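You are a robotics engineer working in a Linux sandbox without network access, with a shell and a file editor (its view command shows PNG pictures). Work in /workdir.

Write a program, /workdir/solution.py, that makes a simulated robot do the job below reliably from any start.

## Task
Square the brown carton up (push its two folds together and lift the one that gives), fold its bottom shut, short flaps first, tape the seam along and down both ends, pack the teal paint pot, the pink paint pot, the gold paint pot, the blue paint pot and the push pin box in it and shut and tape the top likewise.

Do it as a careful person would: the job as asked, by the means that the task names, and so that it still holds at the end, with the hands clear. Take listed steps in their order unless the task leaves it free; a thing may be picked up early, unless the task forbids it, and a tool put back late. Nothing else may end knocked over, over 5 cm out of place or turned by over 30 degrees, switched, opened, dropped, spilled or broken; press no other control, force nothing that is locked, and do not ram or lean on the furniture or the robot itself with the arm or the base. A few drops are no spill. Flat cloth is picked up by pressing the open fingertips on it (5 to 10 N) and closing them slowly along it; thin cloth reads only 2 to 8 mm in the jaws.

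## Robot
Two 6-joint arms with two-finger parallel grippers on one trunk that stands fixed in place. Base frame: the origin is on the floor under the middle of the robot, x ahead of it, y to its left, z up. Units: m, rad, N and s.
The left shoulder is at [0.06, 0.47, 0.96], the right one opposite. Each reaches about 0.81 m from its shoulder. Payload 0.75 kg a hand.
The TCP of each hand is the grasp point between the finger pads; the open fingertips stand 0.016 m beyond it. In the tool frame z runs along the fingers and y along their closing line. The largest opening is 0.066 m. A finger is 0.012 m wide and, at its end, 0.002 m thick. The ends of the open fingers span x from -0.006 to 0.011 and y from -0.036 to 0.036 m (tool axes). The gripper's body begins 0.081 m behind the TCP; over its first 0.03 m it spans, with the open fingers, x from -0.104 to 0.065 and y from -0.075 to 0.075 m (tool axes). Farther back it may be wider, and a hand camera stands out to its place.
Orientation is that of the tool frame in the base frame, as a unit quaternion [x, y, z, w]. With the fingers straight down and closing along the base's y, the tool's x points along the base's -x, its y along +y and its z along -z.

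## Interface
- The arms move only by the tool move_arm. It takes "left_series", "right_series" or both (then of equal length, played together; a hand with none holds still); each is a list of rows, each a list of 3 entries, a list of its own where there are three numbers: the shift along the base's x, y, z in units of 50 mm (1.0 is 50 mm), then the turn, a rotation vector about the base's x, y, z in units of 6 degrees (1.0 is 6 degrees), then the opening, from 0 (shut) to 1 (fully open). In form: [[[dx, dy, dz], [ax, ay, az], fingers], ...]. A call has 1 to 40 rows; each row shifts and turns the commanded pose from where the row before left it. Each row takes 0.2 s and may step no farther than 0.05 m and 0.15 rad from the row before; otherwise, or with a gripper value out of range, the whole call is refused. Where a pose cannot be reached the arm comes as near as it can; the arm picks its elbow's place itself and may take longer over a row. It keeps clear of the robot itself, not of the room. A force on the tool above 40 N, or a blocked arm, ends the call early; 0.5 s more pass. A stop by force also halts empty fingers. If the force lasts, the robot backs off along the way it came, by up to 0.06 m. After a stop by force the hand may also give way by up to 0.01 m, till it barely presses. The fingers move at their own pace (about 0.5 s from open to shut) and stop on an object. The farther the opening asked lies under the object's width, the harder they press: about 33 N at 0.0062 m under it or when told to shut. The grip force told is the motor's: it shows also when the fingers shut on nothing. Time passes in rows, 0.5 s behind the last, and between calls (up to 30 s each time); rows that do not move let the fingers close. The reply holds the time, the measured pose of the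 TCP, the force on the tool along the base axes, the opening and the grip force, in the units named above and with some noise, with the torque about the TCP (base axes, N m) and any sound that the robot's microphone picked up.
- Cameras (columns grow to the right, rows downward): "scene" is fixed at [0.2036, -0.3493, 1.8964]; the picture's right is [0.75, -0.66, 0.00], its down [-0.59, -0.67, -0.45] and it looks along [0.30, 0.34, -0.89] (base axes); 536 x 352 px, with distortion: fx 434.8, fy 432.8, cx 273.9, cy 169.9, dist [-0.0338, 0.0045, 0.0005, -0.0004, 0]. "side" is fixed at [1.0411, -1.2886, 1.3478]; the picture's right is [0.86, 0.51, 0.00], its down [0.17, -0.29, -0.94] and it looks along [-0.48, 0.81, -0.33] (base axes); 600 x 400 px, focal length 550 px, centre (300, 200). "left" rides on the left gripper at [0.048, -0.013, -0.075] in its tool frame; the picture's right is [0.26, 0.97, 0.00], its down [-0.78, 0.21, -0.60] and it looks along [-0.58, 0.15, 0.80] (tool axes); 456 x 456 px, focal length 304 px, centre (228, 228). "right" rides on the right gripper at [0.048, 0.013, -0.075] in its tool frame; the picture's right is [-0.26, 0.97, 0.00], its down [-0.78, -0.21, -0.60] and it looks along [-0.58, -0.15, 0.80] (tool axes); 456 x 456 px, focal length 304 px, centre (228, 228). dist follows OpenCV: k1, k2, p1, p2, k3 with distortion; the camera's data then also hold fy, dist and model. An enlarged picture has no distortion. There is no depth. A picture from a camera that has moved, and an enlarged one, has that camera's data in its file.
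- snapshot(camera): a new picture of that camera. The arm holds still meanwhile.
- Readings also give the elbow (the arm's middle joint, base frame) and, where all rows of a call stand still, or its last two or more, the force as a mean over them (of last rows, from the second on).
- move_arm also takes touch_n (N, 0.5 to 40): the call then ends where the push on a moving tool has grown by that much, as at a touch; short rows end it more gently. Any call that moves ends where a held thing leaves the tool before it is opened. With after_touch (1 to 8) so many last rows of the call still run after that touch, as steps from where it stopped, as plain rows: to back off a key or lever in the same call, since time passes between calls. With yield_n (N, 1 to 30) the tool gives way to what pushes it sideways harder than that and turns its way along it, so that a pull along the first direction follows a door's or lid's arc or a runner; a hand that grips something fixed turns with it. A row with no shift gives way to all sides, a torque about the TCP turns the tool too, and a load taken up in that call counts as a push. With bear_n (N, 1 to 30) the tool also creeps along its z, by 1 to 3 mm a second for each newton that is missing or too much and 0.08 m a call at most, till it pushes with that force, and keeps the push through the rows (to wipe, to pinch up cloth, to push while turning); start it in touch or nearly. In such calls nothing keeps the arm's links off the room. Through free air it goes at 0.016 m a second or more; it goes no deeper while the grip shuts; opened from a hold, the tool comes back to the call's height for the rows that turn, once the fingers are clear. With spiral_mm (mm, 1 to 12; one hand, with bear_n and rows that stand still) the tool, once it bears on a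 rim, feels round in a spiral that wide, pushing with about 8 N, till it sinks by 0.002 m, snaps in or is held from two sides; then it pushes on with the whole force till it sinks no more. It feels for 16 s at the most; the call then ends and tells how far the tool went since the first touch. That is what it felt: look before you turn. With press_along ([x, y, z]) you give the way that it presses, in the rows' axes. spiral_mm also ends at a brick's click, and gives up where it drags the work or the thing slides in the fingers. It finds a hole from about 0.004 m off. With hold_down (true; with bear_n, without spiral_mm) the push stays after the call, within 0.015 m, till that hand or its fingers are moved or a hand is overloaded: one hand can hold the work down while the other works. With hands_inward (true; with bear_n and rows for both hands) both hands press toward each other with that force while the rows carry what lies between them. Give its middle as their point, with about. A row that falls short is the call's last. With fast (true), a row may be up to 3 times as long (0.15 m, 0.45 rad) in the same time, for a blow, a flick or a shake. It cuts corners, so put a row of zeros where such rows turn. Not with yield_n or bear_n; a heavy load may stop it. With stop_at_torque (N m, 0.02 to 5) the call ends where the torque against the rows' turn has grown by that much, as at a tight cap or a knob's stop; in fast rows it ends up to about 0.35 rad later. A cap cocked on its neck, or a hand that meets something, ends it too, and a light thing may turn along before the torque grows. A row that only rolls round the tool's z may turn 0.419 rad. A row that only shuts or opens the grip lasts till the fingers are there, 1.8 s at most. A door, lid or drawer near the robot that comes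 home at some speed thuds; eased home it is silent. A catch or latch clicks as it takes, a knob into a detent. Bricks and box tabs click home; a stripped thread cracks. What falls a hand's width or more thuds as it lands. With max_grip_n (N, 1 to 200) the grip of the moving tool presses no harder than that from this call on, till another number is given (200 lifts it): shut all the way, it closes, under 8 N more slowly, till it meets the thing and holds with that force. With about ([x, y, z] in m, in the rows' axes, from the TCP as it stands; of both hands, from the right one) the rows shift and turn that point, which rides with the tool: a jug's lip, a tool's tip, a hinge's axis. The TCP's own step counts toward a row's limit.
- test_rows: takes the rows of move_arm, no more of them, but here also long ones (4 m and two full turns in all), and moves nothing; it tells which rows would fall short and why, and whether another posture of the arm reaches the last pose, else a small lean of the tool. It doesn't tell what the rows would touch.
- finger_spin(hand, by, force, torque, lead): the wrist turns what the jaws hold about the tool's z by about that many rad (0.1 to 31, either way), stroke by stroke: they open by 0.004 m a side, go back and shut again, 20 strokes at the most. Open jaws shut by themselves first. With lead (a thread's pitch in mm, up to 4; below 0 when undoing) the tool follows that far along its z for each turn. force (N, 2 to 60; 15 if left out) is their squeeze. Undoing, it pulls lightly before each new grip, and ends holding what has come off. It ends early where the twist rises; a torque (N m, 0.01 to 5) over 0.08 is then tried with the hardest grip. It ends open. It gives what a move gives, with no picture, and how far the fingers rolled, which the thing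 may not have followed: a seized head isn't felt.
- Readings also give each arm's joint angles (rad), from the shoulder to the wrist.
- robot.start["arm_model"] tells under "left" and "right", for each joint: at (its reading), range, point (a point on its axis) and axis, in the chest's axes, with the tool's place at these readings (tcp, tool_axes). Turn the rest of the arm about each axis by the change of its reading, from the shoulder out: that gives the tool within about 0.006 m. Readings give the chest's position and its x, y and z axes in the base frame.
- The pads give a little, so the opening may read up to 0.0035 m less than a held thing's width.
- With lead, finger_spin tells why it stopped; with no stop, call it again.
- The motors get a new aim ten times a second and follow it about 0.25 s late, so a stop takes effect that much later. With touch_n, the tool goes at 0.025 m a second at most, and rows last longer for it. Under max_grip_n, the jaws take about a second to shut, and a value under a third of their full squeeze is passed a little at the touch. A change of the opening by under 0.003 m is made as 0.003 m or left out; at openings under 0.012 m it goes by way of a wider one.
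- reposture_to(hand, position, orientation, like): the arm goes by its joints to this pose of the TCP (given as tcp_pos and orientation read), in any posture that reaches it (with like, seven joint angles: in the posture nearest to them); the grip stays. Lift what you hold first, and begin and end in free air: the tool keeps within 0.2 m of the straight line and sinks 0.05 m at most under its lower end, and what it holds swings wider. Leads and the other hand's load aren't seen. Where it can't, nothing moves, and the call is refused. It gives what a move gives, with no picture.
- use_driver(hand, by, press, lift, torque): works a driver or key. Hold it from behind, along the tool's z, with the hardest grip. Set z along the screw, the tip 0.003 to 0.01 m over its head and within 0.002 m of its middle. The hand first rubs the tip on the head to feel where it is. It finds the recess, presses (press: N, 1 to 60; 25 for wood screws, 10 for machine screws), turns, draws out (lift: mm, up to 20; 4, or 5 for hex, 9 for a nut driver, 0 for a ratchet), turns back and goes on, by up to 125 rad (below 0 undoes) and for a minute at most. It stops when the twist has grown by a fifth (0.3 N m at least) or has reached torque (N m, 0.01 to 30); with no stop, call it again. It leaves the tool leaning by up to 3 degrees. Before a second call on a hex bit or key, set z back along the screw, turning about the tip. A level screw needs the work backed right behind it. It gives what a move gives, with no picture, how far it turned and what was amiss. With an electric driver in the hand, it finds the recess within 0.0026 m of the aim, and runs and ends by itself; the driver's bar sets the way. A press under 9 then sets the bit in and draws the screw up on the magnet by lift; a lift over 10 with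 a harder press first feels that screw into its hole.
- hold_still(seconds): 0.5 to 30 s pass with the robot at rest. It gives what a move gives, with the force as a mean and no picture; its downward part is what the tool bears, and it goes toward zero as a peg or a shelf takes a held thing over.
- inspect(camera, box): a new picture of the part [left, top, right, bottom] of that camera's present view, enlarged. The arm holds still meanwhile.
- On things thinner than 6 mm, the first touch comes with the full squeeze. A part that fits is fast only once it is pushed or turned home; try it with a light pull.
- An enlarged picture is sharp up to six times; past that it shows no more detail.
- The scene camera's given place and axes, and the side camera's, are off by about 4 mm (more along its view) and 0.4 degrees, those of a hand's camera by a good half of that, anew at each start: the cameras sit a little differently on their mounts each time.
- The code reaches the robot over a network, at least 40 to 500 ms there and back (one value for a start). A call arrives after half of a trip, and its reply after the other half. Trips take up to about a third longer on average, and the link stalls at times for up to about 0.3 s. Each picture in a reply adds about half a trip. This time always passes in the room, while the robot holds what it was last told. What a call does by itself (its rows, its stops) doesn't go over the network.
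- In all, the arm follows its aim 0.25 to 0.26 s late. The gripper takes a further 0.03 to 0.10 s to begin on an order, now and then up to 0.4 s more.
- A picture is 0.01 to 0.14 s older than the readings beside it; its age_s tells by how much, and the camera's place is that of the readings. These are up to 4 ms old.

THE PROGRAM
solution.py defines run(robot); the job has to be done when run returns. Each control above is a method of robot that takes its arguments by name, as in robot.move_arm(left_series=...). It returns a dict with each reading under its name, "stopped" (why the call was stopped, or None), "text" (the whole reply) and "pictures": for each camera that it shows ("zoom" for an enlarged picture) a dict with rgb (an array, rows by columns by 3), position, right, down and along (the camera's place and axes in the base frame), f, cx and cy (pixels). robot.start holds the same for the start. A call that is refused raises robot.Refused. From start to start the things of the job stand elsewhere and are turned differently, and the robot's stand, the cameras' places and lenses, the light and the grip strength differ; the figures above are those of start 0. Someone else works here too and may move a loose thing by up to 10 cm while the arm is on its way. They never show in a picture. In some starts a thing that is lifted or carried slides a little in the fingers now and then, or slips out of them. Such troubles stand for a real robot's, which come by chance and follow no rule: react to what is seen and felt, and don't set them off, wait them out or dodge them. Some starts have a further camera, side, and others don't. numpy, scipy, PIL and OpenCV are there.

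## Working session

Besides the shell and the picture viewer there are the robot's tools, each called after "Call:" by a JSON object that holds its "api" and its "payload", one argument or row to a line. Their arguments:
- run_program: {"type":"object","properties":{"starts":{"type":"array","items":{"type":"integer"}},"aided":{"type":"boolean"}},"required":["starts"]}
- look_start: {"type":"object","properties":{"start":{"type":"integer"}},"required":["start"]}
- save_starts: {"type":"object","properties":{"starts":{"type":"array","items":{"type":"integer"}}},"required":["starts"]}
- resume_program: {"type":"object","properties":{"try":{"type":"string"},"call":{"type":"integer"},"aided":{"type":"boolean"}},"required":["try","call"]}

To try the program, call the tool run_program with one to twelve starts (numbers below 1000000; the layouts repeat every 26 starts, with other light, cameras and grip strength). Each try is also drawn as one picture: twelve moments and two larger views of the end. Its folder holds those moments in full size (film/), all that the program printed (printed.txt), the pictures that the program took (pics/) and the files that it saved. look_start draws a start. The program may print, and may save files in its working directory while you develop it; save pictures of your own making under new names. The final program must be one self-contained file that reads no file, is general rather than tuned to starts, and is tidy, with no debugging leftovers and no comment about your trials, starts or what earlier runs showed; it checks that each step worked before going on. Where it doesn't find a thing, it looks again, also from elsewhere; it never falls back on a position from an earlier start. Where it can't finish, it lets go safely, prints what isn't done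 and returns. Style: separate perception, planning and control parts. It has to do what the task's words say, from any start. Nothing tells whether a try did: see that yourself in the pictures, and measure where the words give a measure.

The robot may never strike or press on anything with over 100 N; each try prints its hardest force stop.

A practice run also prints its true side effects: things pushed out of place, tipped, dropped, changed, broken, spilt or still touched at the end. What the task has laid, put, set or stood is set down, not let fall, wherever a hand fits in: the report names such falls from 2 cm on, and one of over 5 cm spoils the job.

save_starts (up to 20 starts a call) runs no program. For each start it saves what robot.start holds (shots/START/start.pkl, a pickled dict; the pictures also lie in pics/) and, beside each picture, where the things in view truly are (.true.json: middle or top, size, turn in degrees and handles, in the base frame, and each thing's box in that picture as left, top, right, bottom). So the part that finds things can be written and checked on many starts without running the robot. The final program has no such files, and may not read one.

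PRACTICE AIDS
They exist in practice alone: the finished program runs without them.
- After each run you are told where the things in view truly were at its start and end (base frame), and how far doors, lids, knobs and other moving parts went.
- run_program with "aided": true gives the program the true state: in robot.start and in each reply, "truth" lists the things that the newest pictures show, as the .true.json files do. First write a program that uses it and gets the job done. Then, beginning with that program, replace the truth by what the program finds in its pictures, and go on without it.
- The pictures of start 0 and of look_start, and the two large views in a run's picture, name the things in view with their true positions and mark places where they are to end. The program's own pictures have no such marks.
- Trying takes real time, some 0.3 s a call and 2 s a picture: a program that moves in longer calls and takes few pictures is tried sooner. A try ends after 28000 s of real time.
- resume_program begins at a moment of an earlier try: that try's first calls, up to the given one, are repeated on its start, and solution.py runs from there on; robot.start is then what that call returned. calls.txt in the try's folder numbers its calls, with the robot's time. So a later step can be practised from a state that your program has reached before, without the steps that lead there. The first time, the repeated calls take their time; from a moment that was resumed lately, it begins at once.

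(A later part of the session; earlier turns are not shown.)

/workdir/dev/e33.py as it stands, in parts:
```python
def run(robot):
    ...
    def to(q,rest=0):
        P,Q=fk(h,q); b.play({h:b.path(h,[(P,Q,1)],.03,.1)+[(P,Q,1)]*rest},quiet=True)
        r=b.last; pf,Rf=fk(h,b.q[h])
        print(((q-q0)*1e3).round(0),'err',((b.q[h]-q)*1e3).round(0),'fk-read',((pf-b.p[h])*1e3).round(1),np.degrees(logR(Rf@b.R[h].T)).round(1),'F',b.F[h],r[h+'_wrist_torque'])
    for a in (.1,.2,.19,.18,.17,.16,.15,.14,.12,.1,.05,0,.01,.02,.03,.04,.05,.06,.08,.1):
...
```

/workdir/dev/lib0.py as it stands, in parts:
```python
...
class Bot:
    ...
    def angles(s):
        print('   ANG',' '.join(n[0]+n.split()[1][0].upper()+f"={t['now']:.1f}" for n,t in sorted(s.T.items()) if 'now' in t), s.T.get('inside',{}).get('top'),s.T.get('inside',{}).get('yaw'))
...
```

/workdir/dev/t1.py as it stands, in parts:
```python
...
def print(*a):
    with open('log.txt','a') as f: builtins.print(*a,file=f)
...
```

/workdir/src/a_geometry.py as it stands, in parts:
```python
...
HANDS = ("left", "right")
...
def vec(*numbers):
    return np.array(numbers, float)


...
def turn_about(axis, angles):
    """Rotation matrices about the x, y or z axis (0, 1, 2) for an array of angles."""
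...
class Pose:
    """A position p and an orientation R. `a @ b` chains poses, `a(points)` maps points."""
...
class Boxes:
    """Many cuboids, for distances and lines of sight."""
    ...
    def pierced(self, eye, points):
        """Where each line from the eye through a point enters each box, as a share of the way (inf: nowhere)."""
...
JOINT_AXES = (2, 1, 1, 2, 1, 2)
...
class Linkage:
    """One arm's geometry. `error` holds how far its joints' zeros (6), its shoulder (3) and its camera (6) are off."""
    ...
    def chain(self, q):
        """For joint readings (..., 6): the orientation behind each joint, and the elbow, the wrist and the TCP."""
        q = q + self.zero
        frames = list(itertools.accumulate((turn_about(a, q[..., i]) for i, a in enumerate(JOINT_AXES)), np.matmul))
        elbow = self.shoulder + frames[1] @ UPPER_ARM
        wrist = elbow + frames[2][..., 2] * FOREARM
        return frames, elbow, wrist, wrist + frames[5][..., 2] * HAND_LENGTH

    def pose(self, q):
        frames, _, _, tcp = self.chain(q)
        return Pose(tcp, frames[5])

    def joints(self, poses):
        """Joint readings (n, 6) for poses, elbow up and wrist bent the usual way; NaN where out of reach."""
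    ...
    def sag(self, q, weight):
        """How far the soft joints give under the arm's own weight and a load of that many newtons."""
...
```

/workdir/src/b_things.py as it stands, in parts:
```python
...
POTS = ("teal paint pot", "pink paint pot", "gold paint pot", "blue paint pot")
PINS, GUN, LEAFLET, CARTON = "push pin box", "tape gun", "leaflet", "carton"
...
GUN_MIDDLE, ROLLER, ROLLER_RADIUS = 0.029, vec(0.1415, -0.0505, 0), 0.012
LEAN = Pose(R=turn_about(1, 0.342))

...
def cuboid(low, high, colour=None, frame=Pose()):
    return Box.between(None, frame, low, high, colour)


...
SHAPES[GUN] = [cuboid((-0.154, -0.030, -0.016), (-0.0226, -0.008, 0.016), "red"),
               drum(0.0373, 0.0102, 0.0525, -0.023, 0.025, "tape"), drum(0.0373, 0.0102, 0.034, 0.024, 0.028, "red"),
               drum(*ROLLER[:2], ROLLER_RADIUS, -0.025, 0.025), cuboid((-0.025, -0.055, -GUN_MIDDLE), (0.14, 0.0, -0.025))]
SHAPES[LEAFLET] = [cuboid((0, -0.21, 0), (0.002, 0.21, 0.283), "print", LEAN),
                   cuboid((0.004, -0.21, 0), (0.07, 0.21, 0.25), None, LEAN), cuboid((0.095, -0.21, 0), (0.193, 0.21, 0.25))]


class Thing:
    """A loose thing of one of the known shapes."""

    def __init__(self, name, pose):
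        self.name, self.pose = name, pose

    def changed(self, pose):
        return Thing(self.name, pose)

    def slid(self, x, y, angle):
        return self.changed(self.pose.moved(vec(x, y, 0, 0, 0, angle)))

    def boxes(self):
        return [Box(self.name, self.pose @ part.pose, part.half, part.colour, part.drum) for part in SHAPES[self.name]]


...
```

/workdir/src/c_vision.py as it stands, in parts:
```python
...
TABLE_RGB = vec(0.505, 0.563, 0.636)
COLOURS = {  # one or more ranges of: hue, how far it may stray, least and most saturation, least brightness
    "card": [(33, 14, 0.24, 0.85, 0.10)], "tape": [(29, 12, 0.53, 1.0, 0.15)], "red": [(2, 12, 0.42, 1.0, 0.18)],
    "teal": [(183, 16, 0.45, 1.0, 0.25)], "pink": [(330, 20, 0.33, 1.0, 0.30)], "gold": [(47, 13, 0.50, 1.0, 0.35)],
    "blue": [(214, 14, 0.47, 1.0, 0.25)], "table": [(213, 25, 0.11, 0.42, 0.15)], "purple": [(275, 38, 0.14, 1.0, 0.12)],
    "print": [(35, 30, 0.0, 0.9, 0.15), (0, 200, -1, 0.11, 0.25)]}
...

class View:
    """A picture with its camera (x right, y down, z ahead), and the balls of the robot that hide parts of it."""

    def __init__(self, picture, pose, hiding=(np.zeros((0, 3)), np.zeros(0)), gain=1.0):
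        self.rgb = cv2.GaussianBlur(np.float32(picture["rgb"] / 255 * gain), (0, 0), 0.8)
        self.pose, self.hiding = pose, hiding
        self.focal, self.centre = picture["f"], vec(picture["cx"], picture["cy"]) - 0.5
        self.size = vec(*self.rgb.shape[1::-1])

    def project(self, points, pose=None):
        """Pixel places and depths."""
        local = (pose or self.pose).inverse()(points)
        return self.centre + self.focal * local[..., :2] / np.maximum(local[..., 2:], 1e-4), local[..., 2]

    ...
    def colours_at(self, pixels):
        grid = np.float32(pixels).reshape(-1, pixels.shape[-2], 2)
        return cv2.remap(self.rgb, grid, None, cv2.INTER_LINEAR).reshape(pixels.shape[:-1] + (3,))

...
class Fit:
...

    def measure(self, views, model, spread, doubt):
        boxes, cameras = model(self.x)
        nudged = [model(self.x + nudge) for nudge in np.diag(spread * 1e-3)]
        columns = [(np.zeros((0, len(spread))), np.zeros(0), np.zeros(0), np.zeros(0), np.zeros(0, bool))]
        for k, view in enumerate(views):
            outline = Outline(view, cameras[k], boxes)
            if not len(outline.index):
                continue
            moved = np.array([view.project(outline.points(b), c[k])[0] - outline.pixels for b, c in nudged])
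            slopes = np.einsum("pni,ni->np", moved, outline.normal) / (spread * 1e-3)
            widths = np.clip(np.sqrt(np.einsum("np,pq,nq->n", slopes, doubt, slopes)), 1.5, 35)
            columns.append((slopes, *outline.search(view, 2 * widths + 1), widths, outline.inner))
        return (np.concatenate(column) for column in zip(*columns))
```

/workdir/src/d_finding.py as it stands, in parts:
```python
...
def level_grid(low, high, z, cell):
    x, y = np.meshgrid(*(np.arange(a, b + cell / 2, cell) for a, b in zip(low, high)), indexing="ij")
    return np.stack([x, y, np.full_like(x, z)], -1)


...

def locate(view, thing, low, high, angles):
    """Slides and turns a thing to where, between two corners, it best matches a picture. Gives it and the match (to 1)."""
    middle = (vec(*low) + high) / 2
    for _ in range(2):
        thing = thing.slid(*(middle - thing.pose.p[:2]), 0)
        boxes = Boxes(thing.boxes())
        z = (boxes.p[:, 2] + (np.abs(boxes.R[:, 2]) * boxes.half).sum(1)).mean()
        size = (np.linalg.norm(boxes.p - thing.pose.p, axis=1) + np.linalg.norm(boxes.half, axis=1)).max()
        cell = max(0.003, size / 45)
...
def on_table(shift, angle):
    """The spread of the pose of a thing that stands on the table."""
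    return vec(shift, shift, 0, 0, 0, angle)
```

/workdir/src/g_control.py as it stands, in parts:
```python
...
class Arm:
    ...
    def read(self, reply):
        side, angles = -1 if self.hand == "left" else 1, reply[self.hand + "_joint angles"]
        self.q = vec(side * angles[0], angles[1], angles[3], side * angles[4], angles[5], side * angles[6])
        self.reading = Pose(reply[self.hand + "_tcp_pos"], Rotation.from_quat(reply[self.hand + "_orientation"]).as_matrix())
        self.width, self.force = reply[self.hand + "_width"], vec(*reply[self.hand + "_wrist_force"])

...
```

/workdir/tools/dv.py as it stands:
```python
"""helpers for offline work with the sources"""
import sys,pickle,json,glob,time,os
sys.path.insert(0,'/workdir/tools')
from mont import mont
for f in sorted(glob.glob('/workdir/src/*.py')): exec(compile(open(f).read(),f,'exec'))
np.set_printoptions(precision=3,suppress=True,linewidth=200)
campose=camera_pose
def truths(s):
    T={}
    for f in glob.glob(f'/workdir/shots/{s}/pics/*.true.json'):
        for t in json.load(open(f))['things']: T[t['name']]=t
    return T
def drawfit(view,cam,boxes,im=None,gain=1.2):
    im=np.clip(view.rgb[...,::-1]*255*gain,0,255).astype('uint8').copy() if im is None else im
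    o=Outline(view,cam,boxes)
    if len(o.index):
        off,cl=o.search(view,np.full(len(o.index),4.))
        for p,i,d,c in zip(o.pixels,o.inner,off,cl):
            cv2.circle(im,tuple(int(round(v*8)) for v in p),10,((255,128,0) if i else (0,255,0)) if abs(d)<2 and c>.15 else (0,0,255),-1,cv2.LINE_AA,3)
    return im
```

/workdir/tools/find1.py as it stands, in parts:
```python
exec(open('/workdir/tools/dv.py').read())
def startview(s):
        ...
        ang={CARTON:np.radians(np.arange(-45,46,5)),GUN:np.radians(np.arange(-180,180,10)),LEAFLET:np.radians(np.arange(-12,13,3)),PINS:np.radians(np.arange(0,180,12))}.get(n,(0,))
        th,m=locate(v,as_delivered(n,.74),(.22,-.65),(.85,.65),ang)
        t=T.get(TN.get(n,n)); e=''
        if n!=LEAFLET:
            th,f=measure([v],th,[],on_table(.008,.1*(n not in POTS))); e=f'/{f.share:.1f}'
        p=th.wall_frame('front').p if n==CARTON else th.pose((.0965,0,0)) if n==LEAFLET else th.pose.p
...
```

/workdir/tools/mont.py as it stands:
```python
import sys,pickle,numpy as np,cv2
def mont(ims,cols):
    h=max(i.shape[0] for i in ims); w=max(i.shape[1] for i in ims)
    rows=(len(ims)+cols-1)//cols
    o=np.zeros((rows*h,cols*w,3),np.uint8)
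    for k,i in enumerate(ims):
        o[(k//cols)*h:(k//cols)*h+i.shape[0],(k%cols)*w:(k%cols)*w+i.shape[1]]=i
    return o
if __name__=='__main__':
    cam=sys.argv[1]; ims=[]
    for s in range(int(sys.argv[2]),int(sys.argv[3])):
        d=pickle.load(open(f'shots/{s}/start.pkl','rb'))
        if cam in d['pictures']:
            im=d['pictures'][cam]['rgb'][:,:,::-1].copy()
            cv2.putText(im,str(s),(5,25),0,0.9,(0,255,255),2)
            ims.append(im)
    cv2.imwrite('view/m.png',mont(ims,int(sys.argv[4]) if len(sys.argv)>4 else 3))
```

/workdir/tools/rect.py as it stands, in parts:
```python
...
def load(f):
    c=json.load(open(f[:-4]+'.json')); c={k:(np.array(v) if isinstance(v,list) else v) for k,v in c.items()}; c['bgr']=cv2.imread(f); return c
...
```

```bash
cd /workdir; python3 - <<'E'
s=open('src/b_things.py').read()
s=s.replace("turn_about(1, 0.342)","turn_about(1, 0.49)")
s=s.replace('''SHAPES[LEAFLET] = [cuboid((0, -0.21, 0), (0.002, 0.21, 0.283), "print", LEAN),
                   cuboid((0.004, -0.21, 0), (0.07, 0.21, 0.25), None, LEAN), cuboid((0.095, -0.21, 0), (0.193, 0.21, 0.25))]''',
'''SHAPES[LEAFLET] = [cuboid((0, -0.21, 0), (0.002, 0.21, 0.304), "print", LEAN),
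                   cuboid((0.004, -0.21, 0), (0.06, 0.21, 0.25), None, LEAN), cuboid((0.1, -0.21, 0), (0.193, 0.21, 0.17))]''')
open('src/b_things.py','w').write(s)
E
python3 tools/find1.py 0 32
```

```text
 0 cart 0.97/1.0   - | tape 0.64/0.7  74 | leaf 0.70 414 | teal 0.96/0.8   7 | pink 0.93/0.8   6 | gold 0.73/0.9   7 | blue 0.96/0.9   5 | push 0.63/0.8   6 |  0.8
 1 cart 0.96/1.0   8 | tape 0.84/0.9   - | leaf 0.70   - | teal 0.94/0.9  10 | pink 0.92/0.8  11 | gold 0.68/1.0  10 | blue 0.93/1.0   5 | push 0.52/0.5   7 |  0.8
 2 cart 0.81/0.8   6 | tape 0.81/1.0   - | leaf 0.67   - | teal 0.93/0.9   8 | pink 0.94/1.0   7 | gold 0.68/1.0   6 | blue 0.92/0.9   5 | push 0.55/0.7   9 |  0.8
 3 cart 0.84/0.8   - | tape 0.81/0.9   - | leaf 0.72   - | teal 0.94/1.0  14 | pink 0.96/1.0  13 | gold 0.68/1.0  14 | blue 0.94/1.0  15 | push 0.49/0.3  13 |  0.8
 4 cart 0.91/0.8  11 | tape 0.81/0.9   - | leaf 0.74   - | teal 0.93/1.0  10 | pink 0.43/0.4  10 | gold 0.57/0.7  10 | blue 0.94/0.7   8 | push 0.34/0.2  13 |  0.8
 5 cart 0.98/1.0   6 | tape 0.84/0.9   4 | leaf 0.54   - | teal 0.97/1.0   8 | pink 0.95/0.7  10 | gold 0.77/1.0   7 | blue 0.95/1.0   6 | push 0.59/0.7   7 |  0.8
 6 cart 0.96/1.0   2 | tape 0.42/0.4   5 | leaf 0.91  12 | teal 0.95/1.0   5 | pink 0.96/1.0   4 | gold 0.64/1.0   2 | blue 0.93/1.0   2 | push 0.65/0.9   8 |  0.8
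 7 cart 0.82/0.9   5 | tape 0.82/0.9   - | leaf 0.62   - | teal 0.93/0.9  11 | pink 0.92/1.0   7 | gold 0.62/0.8   7 | blue 0.92/1.0  10 | push 0.60/0.8  11 |  0.8
 8 cart 0.96/1.0   3 | tape 0.72/0.9   3 | leaf 0.55 410 | teal 0.92/0.7   8 | pink 0.21/0.0  21 | gold 0.71/0.8   8 | blue 0.95/0.9   6 | push 0.62/0.8   7 |  0.8
 9 cart 0.70/0.8  12 | tape 0.83/0.9   - | leaf 0.72   - | teal 0.93/0.9  13 | pink 0.68/0.1   4 | gold 0.65/0.9  13 | blue 0.95/1.0  12 | push 0.58/0.8  12 |  0.8
10 cart 0.70/0.8   - | tape 0.79/0.9   - | leaf 0.85   - | teal 0.95/1.0   7 | pink 0.95/1.0   8 | gold 0.68/1.0   9 | blue 0.94/1.0  11 | push 0.54/0.4   9 |  0.8
11 cart 0.93/0.8   5 | tape 0.61/0.7   - | leaf 0.80   - | teal 0.95/0.9   6 | pink 0.91/0.9   6 | gold 0.71/0.9   5 | blue 0.94/0.9   4 | push 0.55/0.7   7 |  0.8
12 cart 0.96/1.0   5 | tape 0.77/1.0   5 | leaf 0.57   - | teal 0.91/0.9   9 | pink 0.81/0.7   9 | gold 0.69/1.0   6 | blue 0.91/1.0   6 | push 0.44/0.2  15 |  0.8
13 cart 0.75/0.8   7 | tape 0.64/0.7   - | leaf 0.62   - | teal 0.93/0.9  10 | pink 0.74/0.6   5 | gold 0.72/1.0   6 | blue 0.94/0.9   5 | push 0.49/0.7  10 |  0.8
14 cart 0.86/0.9  13 | tape 0.59/0.8   - | leaf 0.65   - | teal 0.96/1.0  12 | pink 0.97/1.0  13 | gold 0.71/0.9  11 | blue 0.93/0.8  12 | push 0.51/0.3  12 |  0.8
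15 cart 0.75/0.7   7 | tape 0.75/0.9   - | leaf 0.66   - | teal 0.96/1.0   7 | pink 0.95/1.0   7 | gold 0.73/0.9   9 | blue 0.95/0.9  10 | push 0.50/0.8   6 |  0.8
16 cart 0.72/0.7   8 | tape 0.77/0.9  10 | leaf 0.67   - | teal 0.94/1.0   6 | pink 0.96/1.0   7 | gold 0.69/1.0  10 | blue 0.92/0.8  11 | push 0.53/0.7   4 |  0.8
17 cart 0.91/1.0   7 | tape 0.42/0.4   7 | leaf 0.76   - | teal 0.96/1.0   7 | pink 0.95/1.0   8 | gold 0.59/1.0   7 | blue 0.93/1.0   7 | push 0.64/0.9   5 |  0.8
18 cart 0.96/1.0   - | tape 0.49/0.7   - | leaf 0.82   - | teal 0.93/1.0   8 | pink 0.94/1.0   8 | gold 0.63/1.0  11 | blue 0.92/0.8  11 | push 0.52/0.7   5 |  0.8
19 cart 0.64/0.8   9 | tape 0.67/0.8   - | leaf 0.63   - | teal 0.94/0.9   9 | pink 0.94/0.8  10 | gold 0.75/1.0   9 | blue 0.95/1.0   8 | push 0.62/0.7  10 |  0.9
20 cart 0.78/0.8   5 | tape 0.79/1.0   6 | leaf 0.73   - | teal 0.95/1.0   5 | pink 0.95/1.0   5 | gold 0.70/1.0   6 | blue 0.91/0.8   7 | push 0.43/0.1  11 |  0.9
21 cart 0.76/0.8  13 | tape 0.79/0.9   - | leaf 0.68   - | teal 0.96/1.0  13 | pink 0.03/0.1 179 | gold 0.71/1.0  16 | blue 0.94/1.0  17 | push 0.38/0.2  20 |  0.9
22 cart 0.83/0.8   2 | tape 0.56/0.7   - | leaf 0.70   - | teal 0.94/1.0   3 | pink 0.95/1.0   3 | gold 0.70/0.9   3 | blue 0.92/0.8   3 | push 0.51/0.6   4 |  0.9
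23 cart 0.95/1.0   4 | tape 0.62/0.8   - | leaf 0.80   - | teal 0.93/1.0   3 | pink 0.94/1.0   3 | gold 0.68/0.9   2 | blue 0.95/0.8   3 | push 0.50/0.4   4 |  0.8
24 cart 0.67/0.8   - | tape 0.77/0.8   - | leaf 0.88   - | teal 0.93/1.0   4 | pink 0.94/0.9   5 | gold 0.70/1.0   1 | blue 0.94/0.9   1 | push 0.45/0.2  10 |  0.8
25 cart 0.76/0.7   1 | tape 0.78/0.9   1 | leaf 0.69   - | teal 0.93/1.0   1 | pink 0.95/1.0   1 | gold 0.69/0.9   1 | blue 0.92/0.9   6 | push 0.51/0.5   4 |  0.8
26 cart 0.92/0.9   9 | tape 0.39/0.4   5 | leaf 0.72   - | teal 0.94/1.0  11 | pink 0.94/1.0  13 | gold 0.54/1.0   9 | blue 0.93/1.0   8 | push 0.57/0.6  18 |  0.8
27 cart 0.96/1.0   2 | tape 0.82/0.9   1 | leaf 0.58   - | teal 0.93/0.9   3 | pink 0.93/0.8   3 | gold 0.69/1.0   2 | blue 0.92/1.0   3 | push 0.55/0.7   4 |  0.9
28 cart 0.92/0.9   - | tape 0.81/1.0   - | leaf 0.77   - | teal 0.93/0.8  15 | pink 0.94/1.0  13 | gold 0.71/0.9  14 | blue 0.94/0.8  13 | push 0.52/0.6  13 |  0.8
29 cart 0.82/0.9   8 | tape 0.81/0.8   - | leaf 0.74   - | teal 0.94/0.9   8 | pink 0.94/0.8   8 | gold 0.75/1.0  10 | blue 0.94/0.9  14 | push 0.31/0.2  14 |  0.9
30 cart 0.76/0.8   9 | tape 0.80/0.9   - | leaf 0.66   - | teal 0.93/1.0   8 | pink 0.89/0.9  10 | gold 0.63/1.0   7 | blue 0.92/1.0   8 | push 0.49/0.7   7 |  0.9
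31 cart 0.63/0.8   9 | tape 0.81/0.9   - | leaf 0.53   - | teal 0.94/0.9   6 | pink 0.95/0.8  10 | gold 0.75/1.0  10 | blue 0.91/0.9  10 | push 0.28/0.3  33 |  0.9
```

View /workdir/view/m.png

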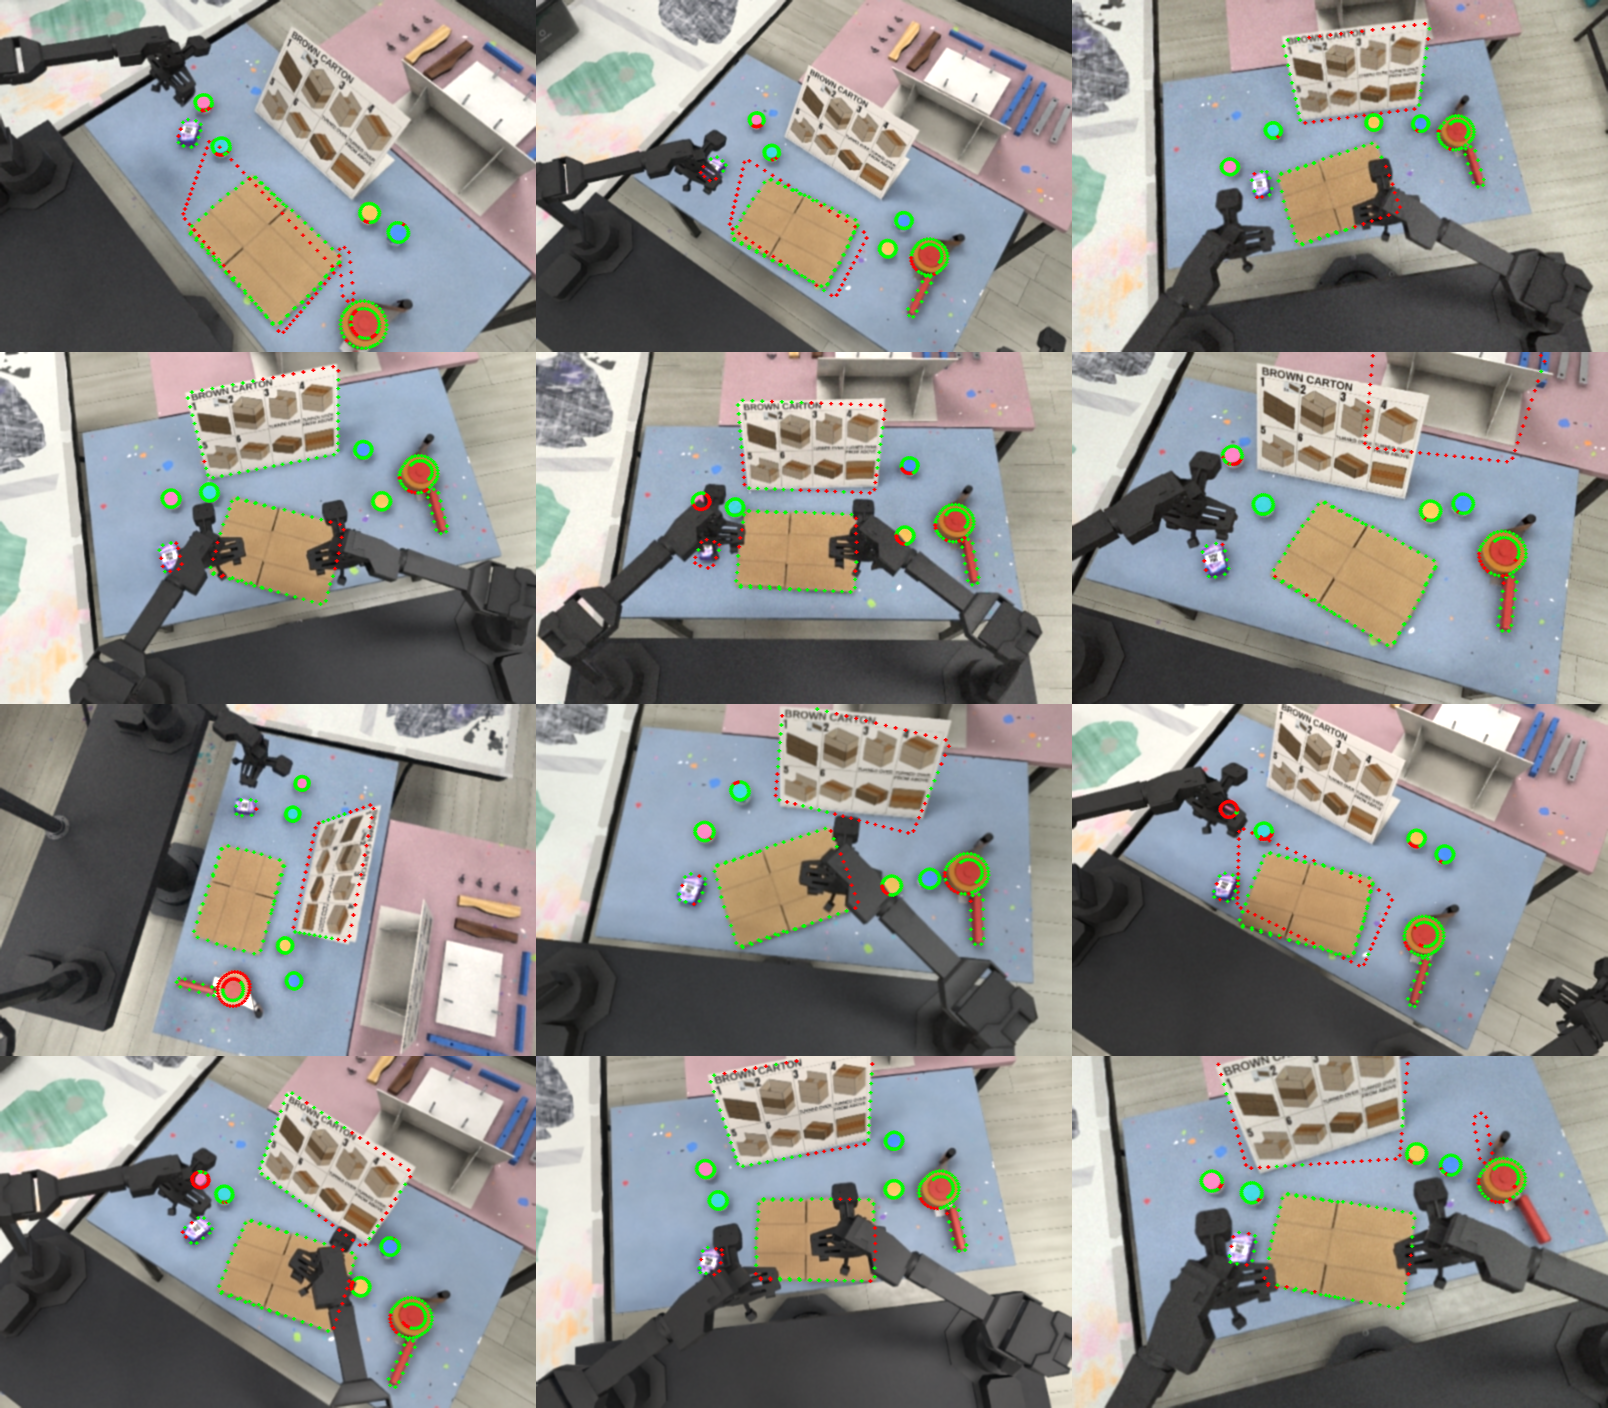

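```bash
cd /workdir; python3 - <<'E'
s=open('src/d_finding.py').read()
a=s.index('def locate('); b=s.index('def measure(')
s=s[:a]+'''def best_match(view, thing, middle, reach, angles):
    """The thing, slid to within reach (x, y) of a middle and turned by one of the angles, that best matches a picture.

    Also gives how well the poorest of its colours matches, from 0 to 1.
    """
    thing = thing.slid(*(middle - thing.pose.p[:2]), 0)
    boxes = Boxes(thing.boxes())
    z = np.mean([box.pose.p[2] + np.abs(box.pose.R[2]) @ box.half / 2 for box in boxes.list if box.colour])
    size = (np.linalg.norm(boxes.p - thing.pose.p, axis=1) + np.linalg.norm(boxes.half, axis=1)).max()
    cell = max(0.003, size / 45)
    edge = cell * math.ceil(size / cell + 6)
    patch, field = (level_grid(middle - half, middle + half, z, cell) for half in (edge, edge + reach))
    rgb = view.colours_at(view.project(field)[0])
    likes = {colour: likeness(rgb, colour) for colour in {box.colour for box in boxes.list} - {None}}
    trials = []
    for angle in angles:
        boxes = Boxes(thing.slid(0, 0, angle).boxes())
        hits = boxes.pierced(view.pose.p, patch)
        anything = np.isfinite(hits.min(-1))
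        matches = []
        for colour, like in likes.items():
            inside = anything & np.array([box.colour == colour for box in boxes.list])[hits.argmin(-1)]
            rim = (cv2.dilate(np.uint8(inside), np.ones((9, 9), np.uint8)) > 0) & ~anything
            stencil = np.float32(inside / max(inside.sum(), 1) - rim / max(rim.sum(), 1))
            matches.append(cv2.matchTemplate(like, stencil, cv2.TM_CCORR))
        total = sum(matches)
        at = np.unravel_index(total.argmax(), total.shape)
        trials.append((total[at], thing.slid(*(cell * vec(*at) - reach), angle), min(float(match[at]) for match in matches)))
    return max(trials, key=lambda trial: trial[0])[1:]


def locate(view, thing, middle, reach, angles):
    """Like best_match; the search is repeated close by, as a thing's look depends on its place."""
    thing, _ = best_match(view, thing, vec(*middle), vec(*reach), angles)
    thing, _ = best_match(view, thing, thing.pose.p[:2], vec(0.06, 0.06), vec(*angles) - angles[len(angles) // 2])
    return best_match(view, thing, thing.pose.p[:2], vec(0.02, 0.02), (0, -0.04, 0.04)[:len(angles)])


'''+s[b:]
open('src/d_finding.py','w').write(s)
s=open('src/b_things.py').read()
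s=s.replace('0.024, 0.028, "red")','0.024, 0.028, "hub")').replace('"print"','"paper"')
open('src/b_things.py','w').write(s)
s=open('src/c_vision.py').read()
a=s.index('COLOURS = {'); b=s.index('class View:')
s=s[:a]+'''COLOURS = {  # hue, how far it may stray, least and most saturation, least brightness
    "card": (33, 14, 0.24, 0.85, 0.10), "tape": (29, 12, 0.53, 1.0, 0.15), "red": (2, 12, 0.40, 1.0, 0.18),
    "hub": (3, 12, 0.42, 1.0, 0.18), "teal": (183, 16, 0.45, 1.0, 0.25), "pink": (330, 20, 0.33, 1.0, 0.30),
    "gold": (47, 13, 0.50, 1.0, 0.35), "blue": (214, 14, 0.47, 1.0, 0.25), "purple": (275, 38, 0.14, 1.0, 0.12),
    "table": (213, 25, 0.11, 0.42, 0.15), "paper": (0, 200, -1, 0.11, 0.4)}


def likeness(rgb, colour):
    """How much pixels (RGB, 0 to 1) look like a named colour, from 0 to 1."""
    hue, stray, palest, deepest, darkest = COLOURS[colour]
    hsv = cv2.cvtColor(np.float32(rgb).reshape(-1, 1, 3), cv2.COLOR_RGB2HSV).reshape(rgb.shape)
    off = np.abs((hsv[..., 0] - hue + 180) % 360 - 180)
    margins = ((stray - off) / 6, (hsv[..., 1] - palest) / 0.08, (deepest - hsv[..., 1]) / 0.08 + (deepest == 1),
               (hsv[..., 2] - darkest) / 0.05)
    return np.clip(np.minimum.reduce(margins) + 0.5, 0, 1)


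'''+s[b:]
open('src/c_vision.py','w').write(s)
s=open('tools/find1.py').read()
s=s.replace("(.22,-.65),(.85,.65),ang)","*(((.68,0),(.14,.3)) if n==LEAFLET else ((.53,0),(.31,.65))),ang)").replace("if n!=LEAFLET:","if 1:").replace("on_table(.008,.1*(n not in POTS))","on_table(.008,.06*(n not in POTS))")
open('tools/find1.py','w').write(s)
E
python3 tools/find1.py 0 32 | cut -c1-75,130-
```

```text
 0 cart 0.98/1.0   - | tape 0.00/0.7  72 | leaf 0.27/0.1 167 | teal 0.94/0..94/1.0   8 | push 0.63/0.8   6 |  1.6
 1 cart 0.96/1.0   8 | tape 0.78/0.9   - | leaf 0.30/0.9   - | teal 0.96/0..94/0.9  11 | push 0.52/0.6  10 |  1.7
 2 cart 0.81/0.8   6 | tape 0.75/0.9   - | leaf 0.42/0.9   - | teal 0.94/1..95/0.9   5 | push 0.54/0.7   8 |  1.7
 3 cart 0.84/0.8   - | tape 0.71/0.9   - | leaf 0.33/0.4   - | teal 0.95/1..94/1.0  15 | push 0.48/0.4  13 |  1.7
 4 cart 0.91/0.8  11 | tape 0.76/0.9   - | leaf 0.33/0.9   - | teal 0.94/1..91/0.8  14 | push 0.34/0.1  13 |  1.6
 5 cart 0.98/1.0   6 | tape 0.78/0.9   4 | leaf 0.30/0.9   - | teal 0.96/1..93/1.0   6 | push 0.59/0.8   7 |  1.6
 6 cart 0.96/1.0   2 | tape 0.00/0.4   5 | leaf 0.44/0.8   5 | teal 0.96/1..92/1.0   3 | push 0.65/0.9   9 |  1.6
 7 cart 0.81/0.9   5 | tape 0.78/0.9   - | leaf 0.42/1.0   - | teal 0.92/0..95/1.0   8 | push 0.60/0.7   7 |  1.6
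 8 cart 0.96/1.0   3 | tape 0.79/0.9   3 | leaf 0.30/0.8  12 | teal 0.95/0..94/0.9   6 | push 0.62/0.8   9 |  1.6
 9 cart 0.70/0.8  12 | tape 0.78/0.9   - | leaf 0.33/1.0   - | teal 0.93/0..93/0.9  14 | push 0.58/0.8  12 |  1.6
10 cart 0.70/0.8   - | tape 0.69/0.9   - | leaf 0.37/0.9   - | teal 0.97/1..95/1.0  11 | push 0.54/0.3   9 |  1.6
11 cart 0.93/0.9   6 | tape 0.79/0.9   - | leaf 0.43/0.2   - | teal 0.94/1..93/0.9   4 | push 0.55/0.6   7 |  1.6
12 cart 0.96/1.0   5 | tape 0.69/0.9   6 | leaf 0.31/0.9   - | teal 0.93/1..94/1.0   6 | push 0.45/0.2  23 |  1.5
13 cart 0.74/0.8   7 | tape 0.25/0.7   - | leaf 0.33/1.0   - | teal 0.92/0..93/0.9   5 | push 0.49/0.7  11 |  1.5
14 cart 0.86/0.9  13 | tape 0.36/0.9   - | leaf 0.34/0.9   - | teal 0.93/1..93/0.8  12 | push 0.51/0.3  13 |  1.5
15 cart 0.74/0.7   7 | tape 0.54/0.9   - | leaf 0.31/0.9   - | teal 0.94/1..95/0.9  10 | push 0.51/0.7   6 |  1.5
16 cart 0.72/0.7   8 | tape 0.70/0.9  10 | leaf 0.35/1.0   - | teal 0.93/1..92/0.8  11 | push 0.54/0.5   2 |  1.5
17 cart 0.91/1.0   7 | tape 0.02/0.5  11 | leaf 0.35/0.8   - | teal 0.95/1..93/1.0   7 | push 0.64/0.9   5 |  1.5
18 cart 0.97/1.0   - | tape 0.14/0.7   - | leaf 0.37/0.6   - | teal 0.93/1..94/0.8  10 | push 0.52/0.7   5 |  1.5
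19 cart 0.64/0.8   9 | tape 0.60/0.8   - | leaf 0.31/1.0   - | teal 0.96/0..95/1.0  13 | push 0.62/0.7  11 |  1.6
20 cart 0.78/0.8   5 | tape 0.72/1.0   6 | leaf 0.43/1.0   - | teal 0.95/1..93/0.9   6 | push 0.42/0.2  10 |  1.6
21 cart 0.77/0.8  14 | tape 0.73/0.9   - | leaf 0.40/0.9   - | teal 0.95/1..92/1.0  17 | push 0.38/0.3  21 |  1.6
22 cart 0.82/0.8   2 | tape 0.41/0.8   - | leaf 0.35/1.0   - | teal 0.95/1..94/0.8   4 | push 0.51/0.6   2 |  1.6
23 cart 0.96/1.0   4 | tape 0.39/0.8   - | leaf 0.30/0.7   - | teal 0.96/1..94/0.8   3 | push 0.51/0.6   2 |  1.6
24 cart 0.68/0.8   - | tape 0.69/0.8   - | leaf 0.44/1.0   - | teal 0.96/1..94/0.9   1 | push 0.47/0.2  10 |  1.6
25 cart 0.75/0.7   1 | tape 0.70/0.9   1 | leaf 0.41/0.9   - | teal 0.94/1..94/0.9   1 | push 0.51/0.4   5 |  1.6
26 cart 0.92/0.9   9 | tape 0.01/0.4   6 | leaf 0.34/0.1   - | teal 0.94/1..91/1.0   7 | push 0.56/0.8  18 |  1.6
27 cart 0.96/1.0   2 | tape 0.79/0.9   1 | leaf 0.36/1.0   - | teal 0.94/0..94/1.0   2 | push 0.58/0.8   5 |  1.5
28 cart 0.91/0.9   - | tape 0.78/1.0   - | leaf 0.38/1.0   - | teal 0.94/0..93/0.8  13 | push 0.53/0.6  12 |  1.5
29 cart 0.82/0.9   8 | tape 0.74/0.8   - | leaf 0.35/1.0   - | teal 0.94/0..94/1.0  11 | push 0.30/0.2  13 |  1.6
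30 cart 0.76/0.8   9 | tape 0.72/0.9   - | leaf 0.35/0.1   - | teal 0.94/1..94/1.0   8 | push 0.50/0.7   5 |  1.5
31 cart 0.63/0.8   9 | tape 0.77/0.9   - | leaf 0.32/1.0   - | teal 0.94/0..95/0.9  10 | push 0.29/0.2  27 |  1.6
```

```bash
cd /workdir; python3 - <<'E'
s=open('src/b_things.py').read()
a=s.index('SHAPES[LEAFLET]'); b=s.index('class Thing')
s=s[:a]+'''SHAPES[LEAFLET] = [cuboid((0, -0.21, 0), (0.002, 0.21, 0.1), "print", LEAN),
                   cuboid((0, -0.21, 0.1), (0.002, 0.21, 0.304), None, LEAN),
                   cuboid((0.004, -0.21, 0), (0.06, 0.21, 0.25), None, LEAN), cuboid((0.1, -0.21, 0), (0.193, 0.21, 0.17))]


'''+s[b:]
open('src/b_things.py','w').write(s)
s=open('src/c_vision.py').read()
s=s.replace(''', "paper": (0, 200, -1, 0.11, 0.4)}''',''', "print": (35, 30, 0.0, 0.9, 0.15), "paper": (0, 200, -1, 0.11, 0.3)}''')
s=s.replace('''    return np.clip(np.minimum.reduce(margins) + 0.5, 0, 1)
''','''    like = np.clip(np.minimum.reduce(margins) + 0.5, 0, 1)
    return np.maximum(like, likeness(rgb, "paper")) if colour == "print" else like
''')
open('src/c_vision.py','w').write(s)
E
python3 tools/find1.py 0 32 | cut -c1-65 | awk '{printf "%s %s %s; ", $1,$11,$12}'
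```

```text
0 0.96/0.9 8; 1 0.96/1.0 -; 2 0.86/0.9 -; 3 0.93/1.0 -; 4 0.95/1.0 -; 5 0.95/1.0 -; 6 0.93/1.0 6; 7 0.94/1.0 -; 8 0.93/0.8 14; 9 0.91/1.0 -; 10 0.91/1.0 -; 11 0.96/1.0 -; 12 0.94/1.0 -; 13 0.96/1.0 -; 14 0.98/1.0 -; 15 0.97/0.9 -; 16 0.96/1.0 -; 17 0.92/1.0 -; 18 0.97/1.0 -; 19 0.92/0.3 -; 20 0.96/1.0 -; 21 0.93/0.3 -; 22 0.93/0.9 -; 23 0.95/0.3 -; 24 0.93/1.0 -; 25 0.96/1.0 -; 26 0.94/1.0 -; 27 0.94/1.0 -; 28 0.90/1.0 -; 29 0.96/1.0 -; 30 0.96/1.0 -; 31 0.97/1.0 -; 
```

```bash
cd /workdir; cat > tools/stiff2.py <<'E'
exec(open('/workdir/tools/dv.py').read())
def jac(L,q):
    fr,el,wr,tcp=L.chain(q); piv=(L.shoulder,L.shoulder,el,wr,wr,wr)
    ax=[fr[i][:,JOINT_AXES[i]] for i in range(6)]
    return np.array([np.r_[np.cross(a,tcp-p),a] for a,p in zip(ax,piv)])
X=[];Y=[]
for f in sorted(glob.glob('runs/0[2-6]*_start20/calls.pkl')):
    try: Lg=pickle.load(open(f,'rb'))
    except Exception: continue
    for x in Lg[-25:]:
        cmd,r,kw=x[:3]
        if r.get('stopped') or any(k in kw for k in ('bear_n','touch_n')): continue
        for h in HANDS:
            if h+'_wrist_torque' not in r: continue
            N=Linkage(h); side=-1 if h=='left' else 1; a=r[h+'_joint angles']; q=vec(side*a[0],a[1],a[3],side*a[4],a[5],side*a[6])
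            qa=N.joints([Pose(*cmd[h])])[0]
            if not np.isfinite(qa).all() or np.abs(qa-q).max()>.2 or q[4]<.4: continue
            X.append(-jac(N,q)@np.r_[r[h+'_wrist_force'],r[h+'_wrist_torque']]); Y.append(qa-q+N.sag(q,0))
X=np.array(X);Y=np.array(Y); print(len(X))
import matplotlib; matplotlib.use('Agg'); import matplotlib.pyplot as P
fig,ax=P.subplots(2,3,figsize=(13,7))
for i in range(6):
    c=np.polyfit(X[:,i],Y[:,i],1); print(i,c*1e3,np.std(Y[:,i]-np.polyval(c,X[:,i]))*1e3); ax.flat[i].plot(X[:,i],Y[:,i],'.',ms=2)
fig.savefig('view/m.png')
E
python3 tools/stiff2.py
```

```text
2117Traceback (most recent call last):
  File "/workdir/tools/stiff2.py", line 20, in <module>
    import matplotlib; matplotlib.use('Agg'); import matplotlib.pyplot as P
    ^^^^^^^^^^^^^^^^^
ModuleNotFoundError: No module named 'matplotlib'
```

```bash
cd /workdir; python3 - <<'E'
s=open('tools/stiff2.py').read()
s=s[:s.index('import matplotlib')]+'''ims=[]
for i in range(6):
    c=np.polyfit(X[:,i],Y[:,i],1); print(i,c*1e3,np.std(Y[:,i]-np.polyval(c,X[:,i]))*1e3,X[:,i].std(),np.corrcoef(X[:,i],Y[:,i])[0,1])
    im=np.full((300,400,3),255,np.uint8); sx,sy=np.abs(X[:,i]).max(),np.abs(Y[:,i]).max()
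    for x,y in zip(X[:,i],Y[:,i]): cv2.circle(im,(int(200+190*x/sx),int(150-140*y/sy)),1,(0,0,0),-1)
    cv2.putText(im,f'{sx:.2f} {sy:.3f}',(5,15),0,.5,(0,0,255)); ims.append(im)
cv2.imwrite('view/m.png',mont(ims,3))
'''
open('tools/stiff2.py','w').write(s)
E
python3 tools/stiff2.py
```

```text
2117
0 [9.828 0.765] 11.684021427907764 1.813743605484423 0.8363549786548979
1 [ 3.872 -1.927] 25.06801400668597 3.9760071522884455 0.5233403066255891
2 [ 6.144 47.467] 37.7862916200843 2.948569653317161 0.4323012992478358
3 [8.87 2.7 ] 30.64845265911908 0.749220324962929 0.2119023542318135
4 [  2.51  -34.394] 33.38974701728952 1.4830633362818932 0.11078818537964558
5 [13.909 -1.542] 34.83924109179705 0.23061384432619103 0.09168089769472944
```

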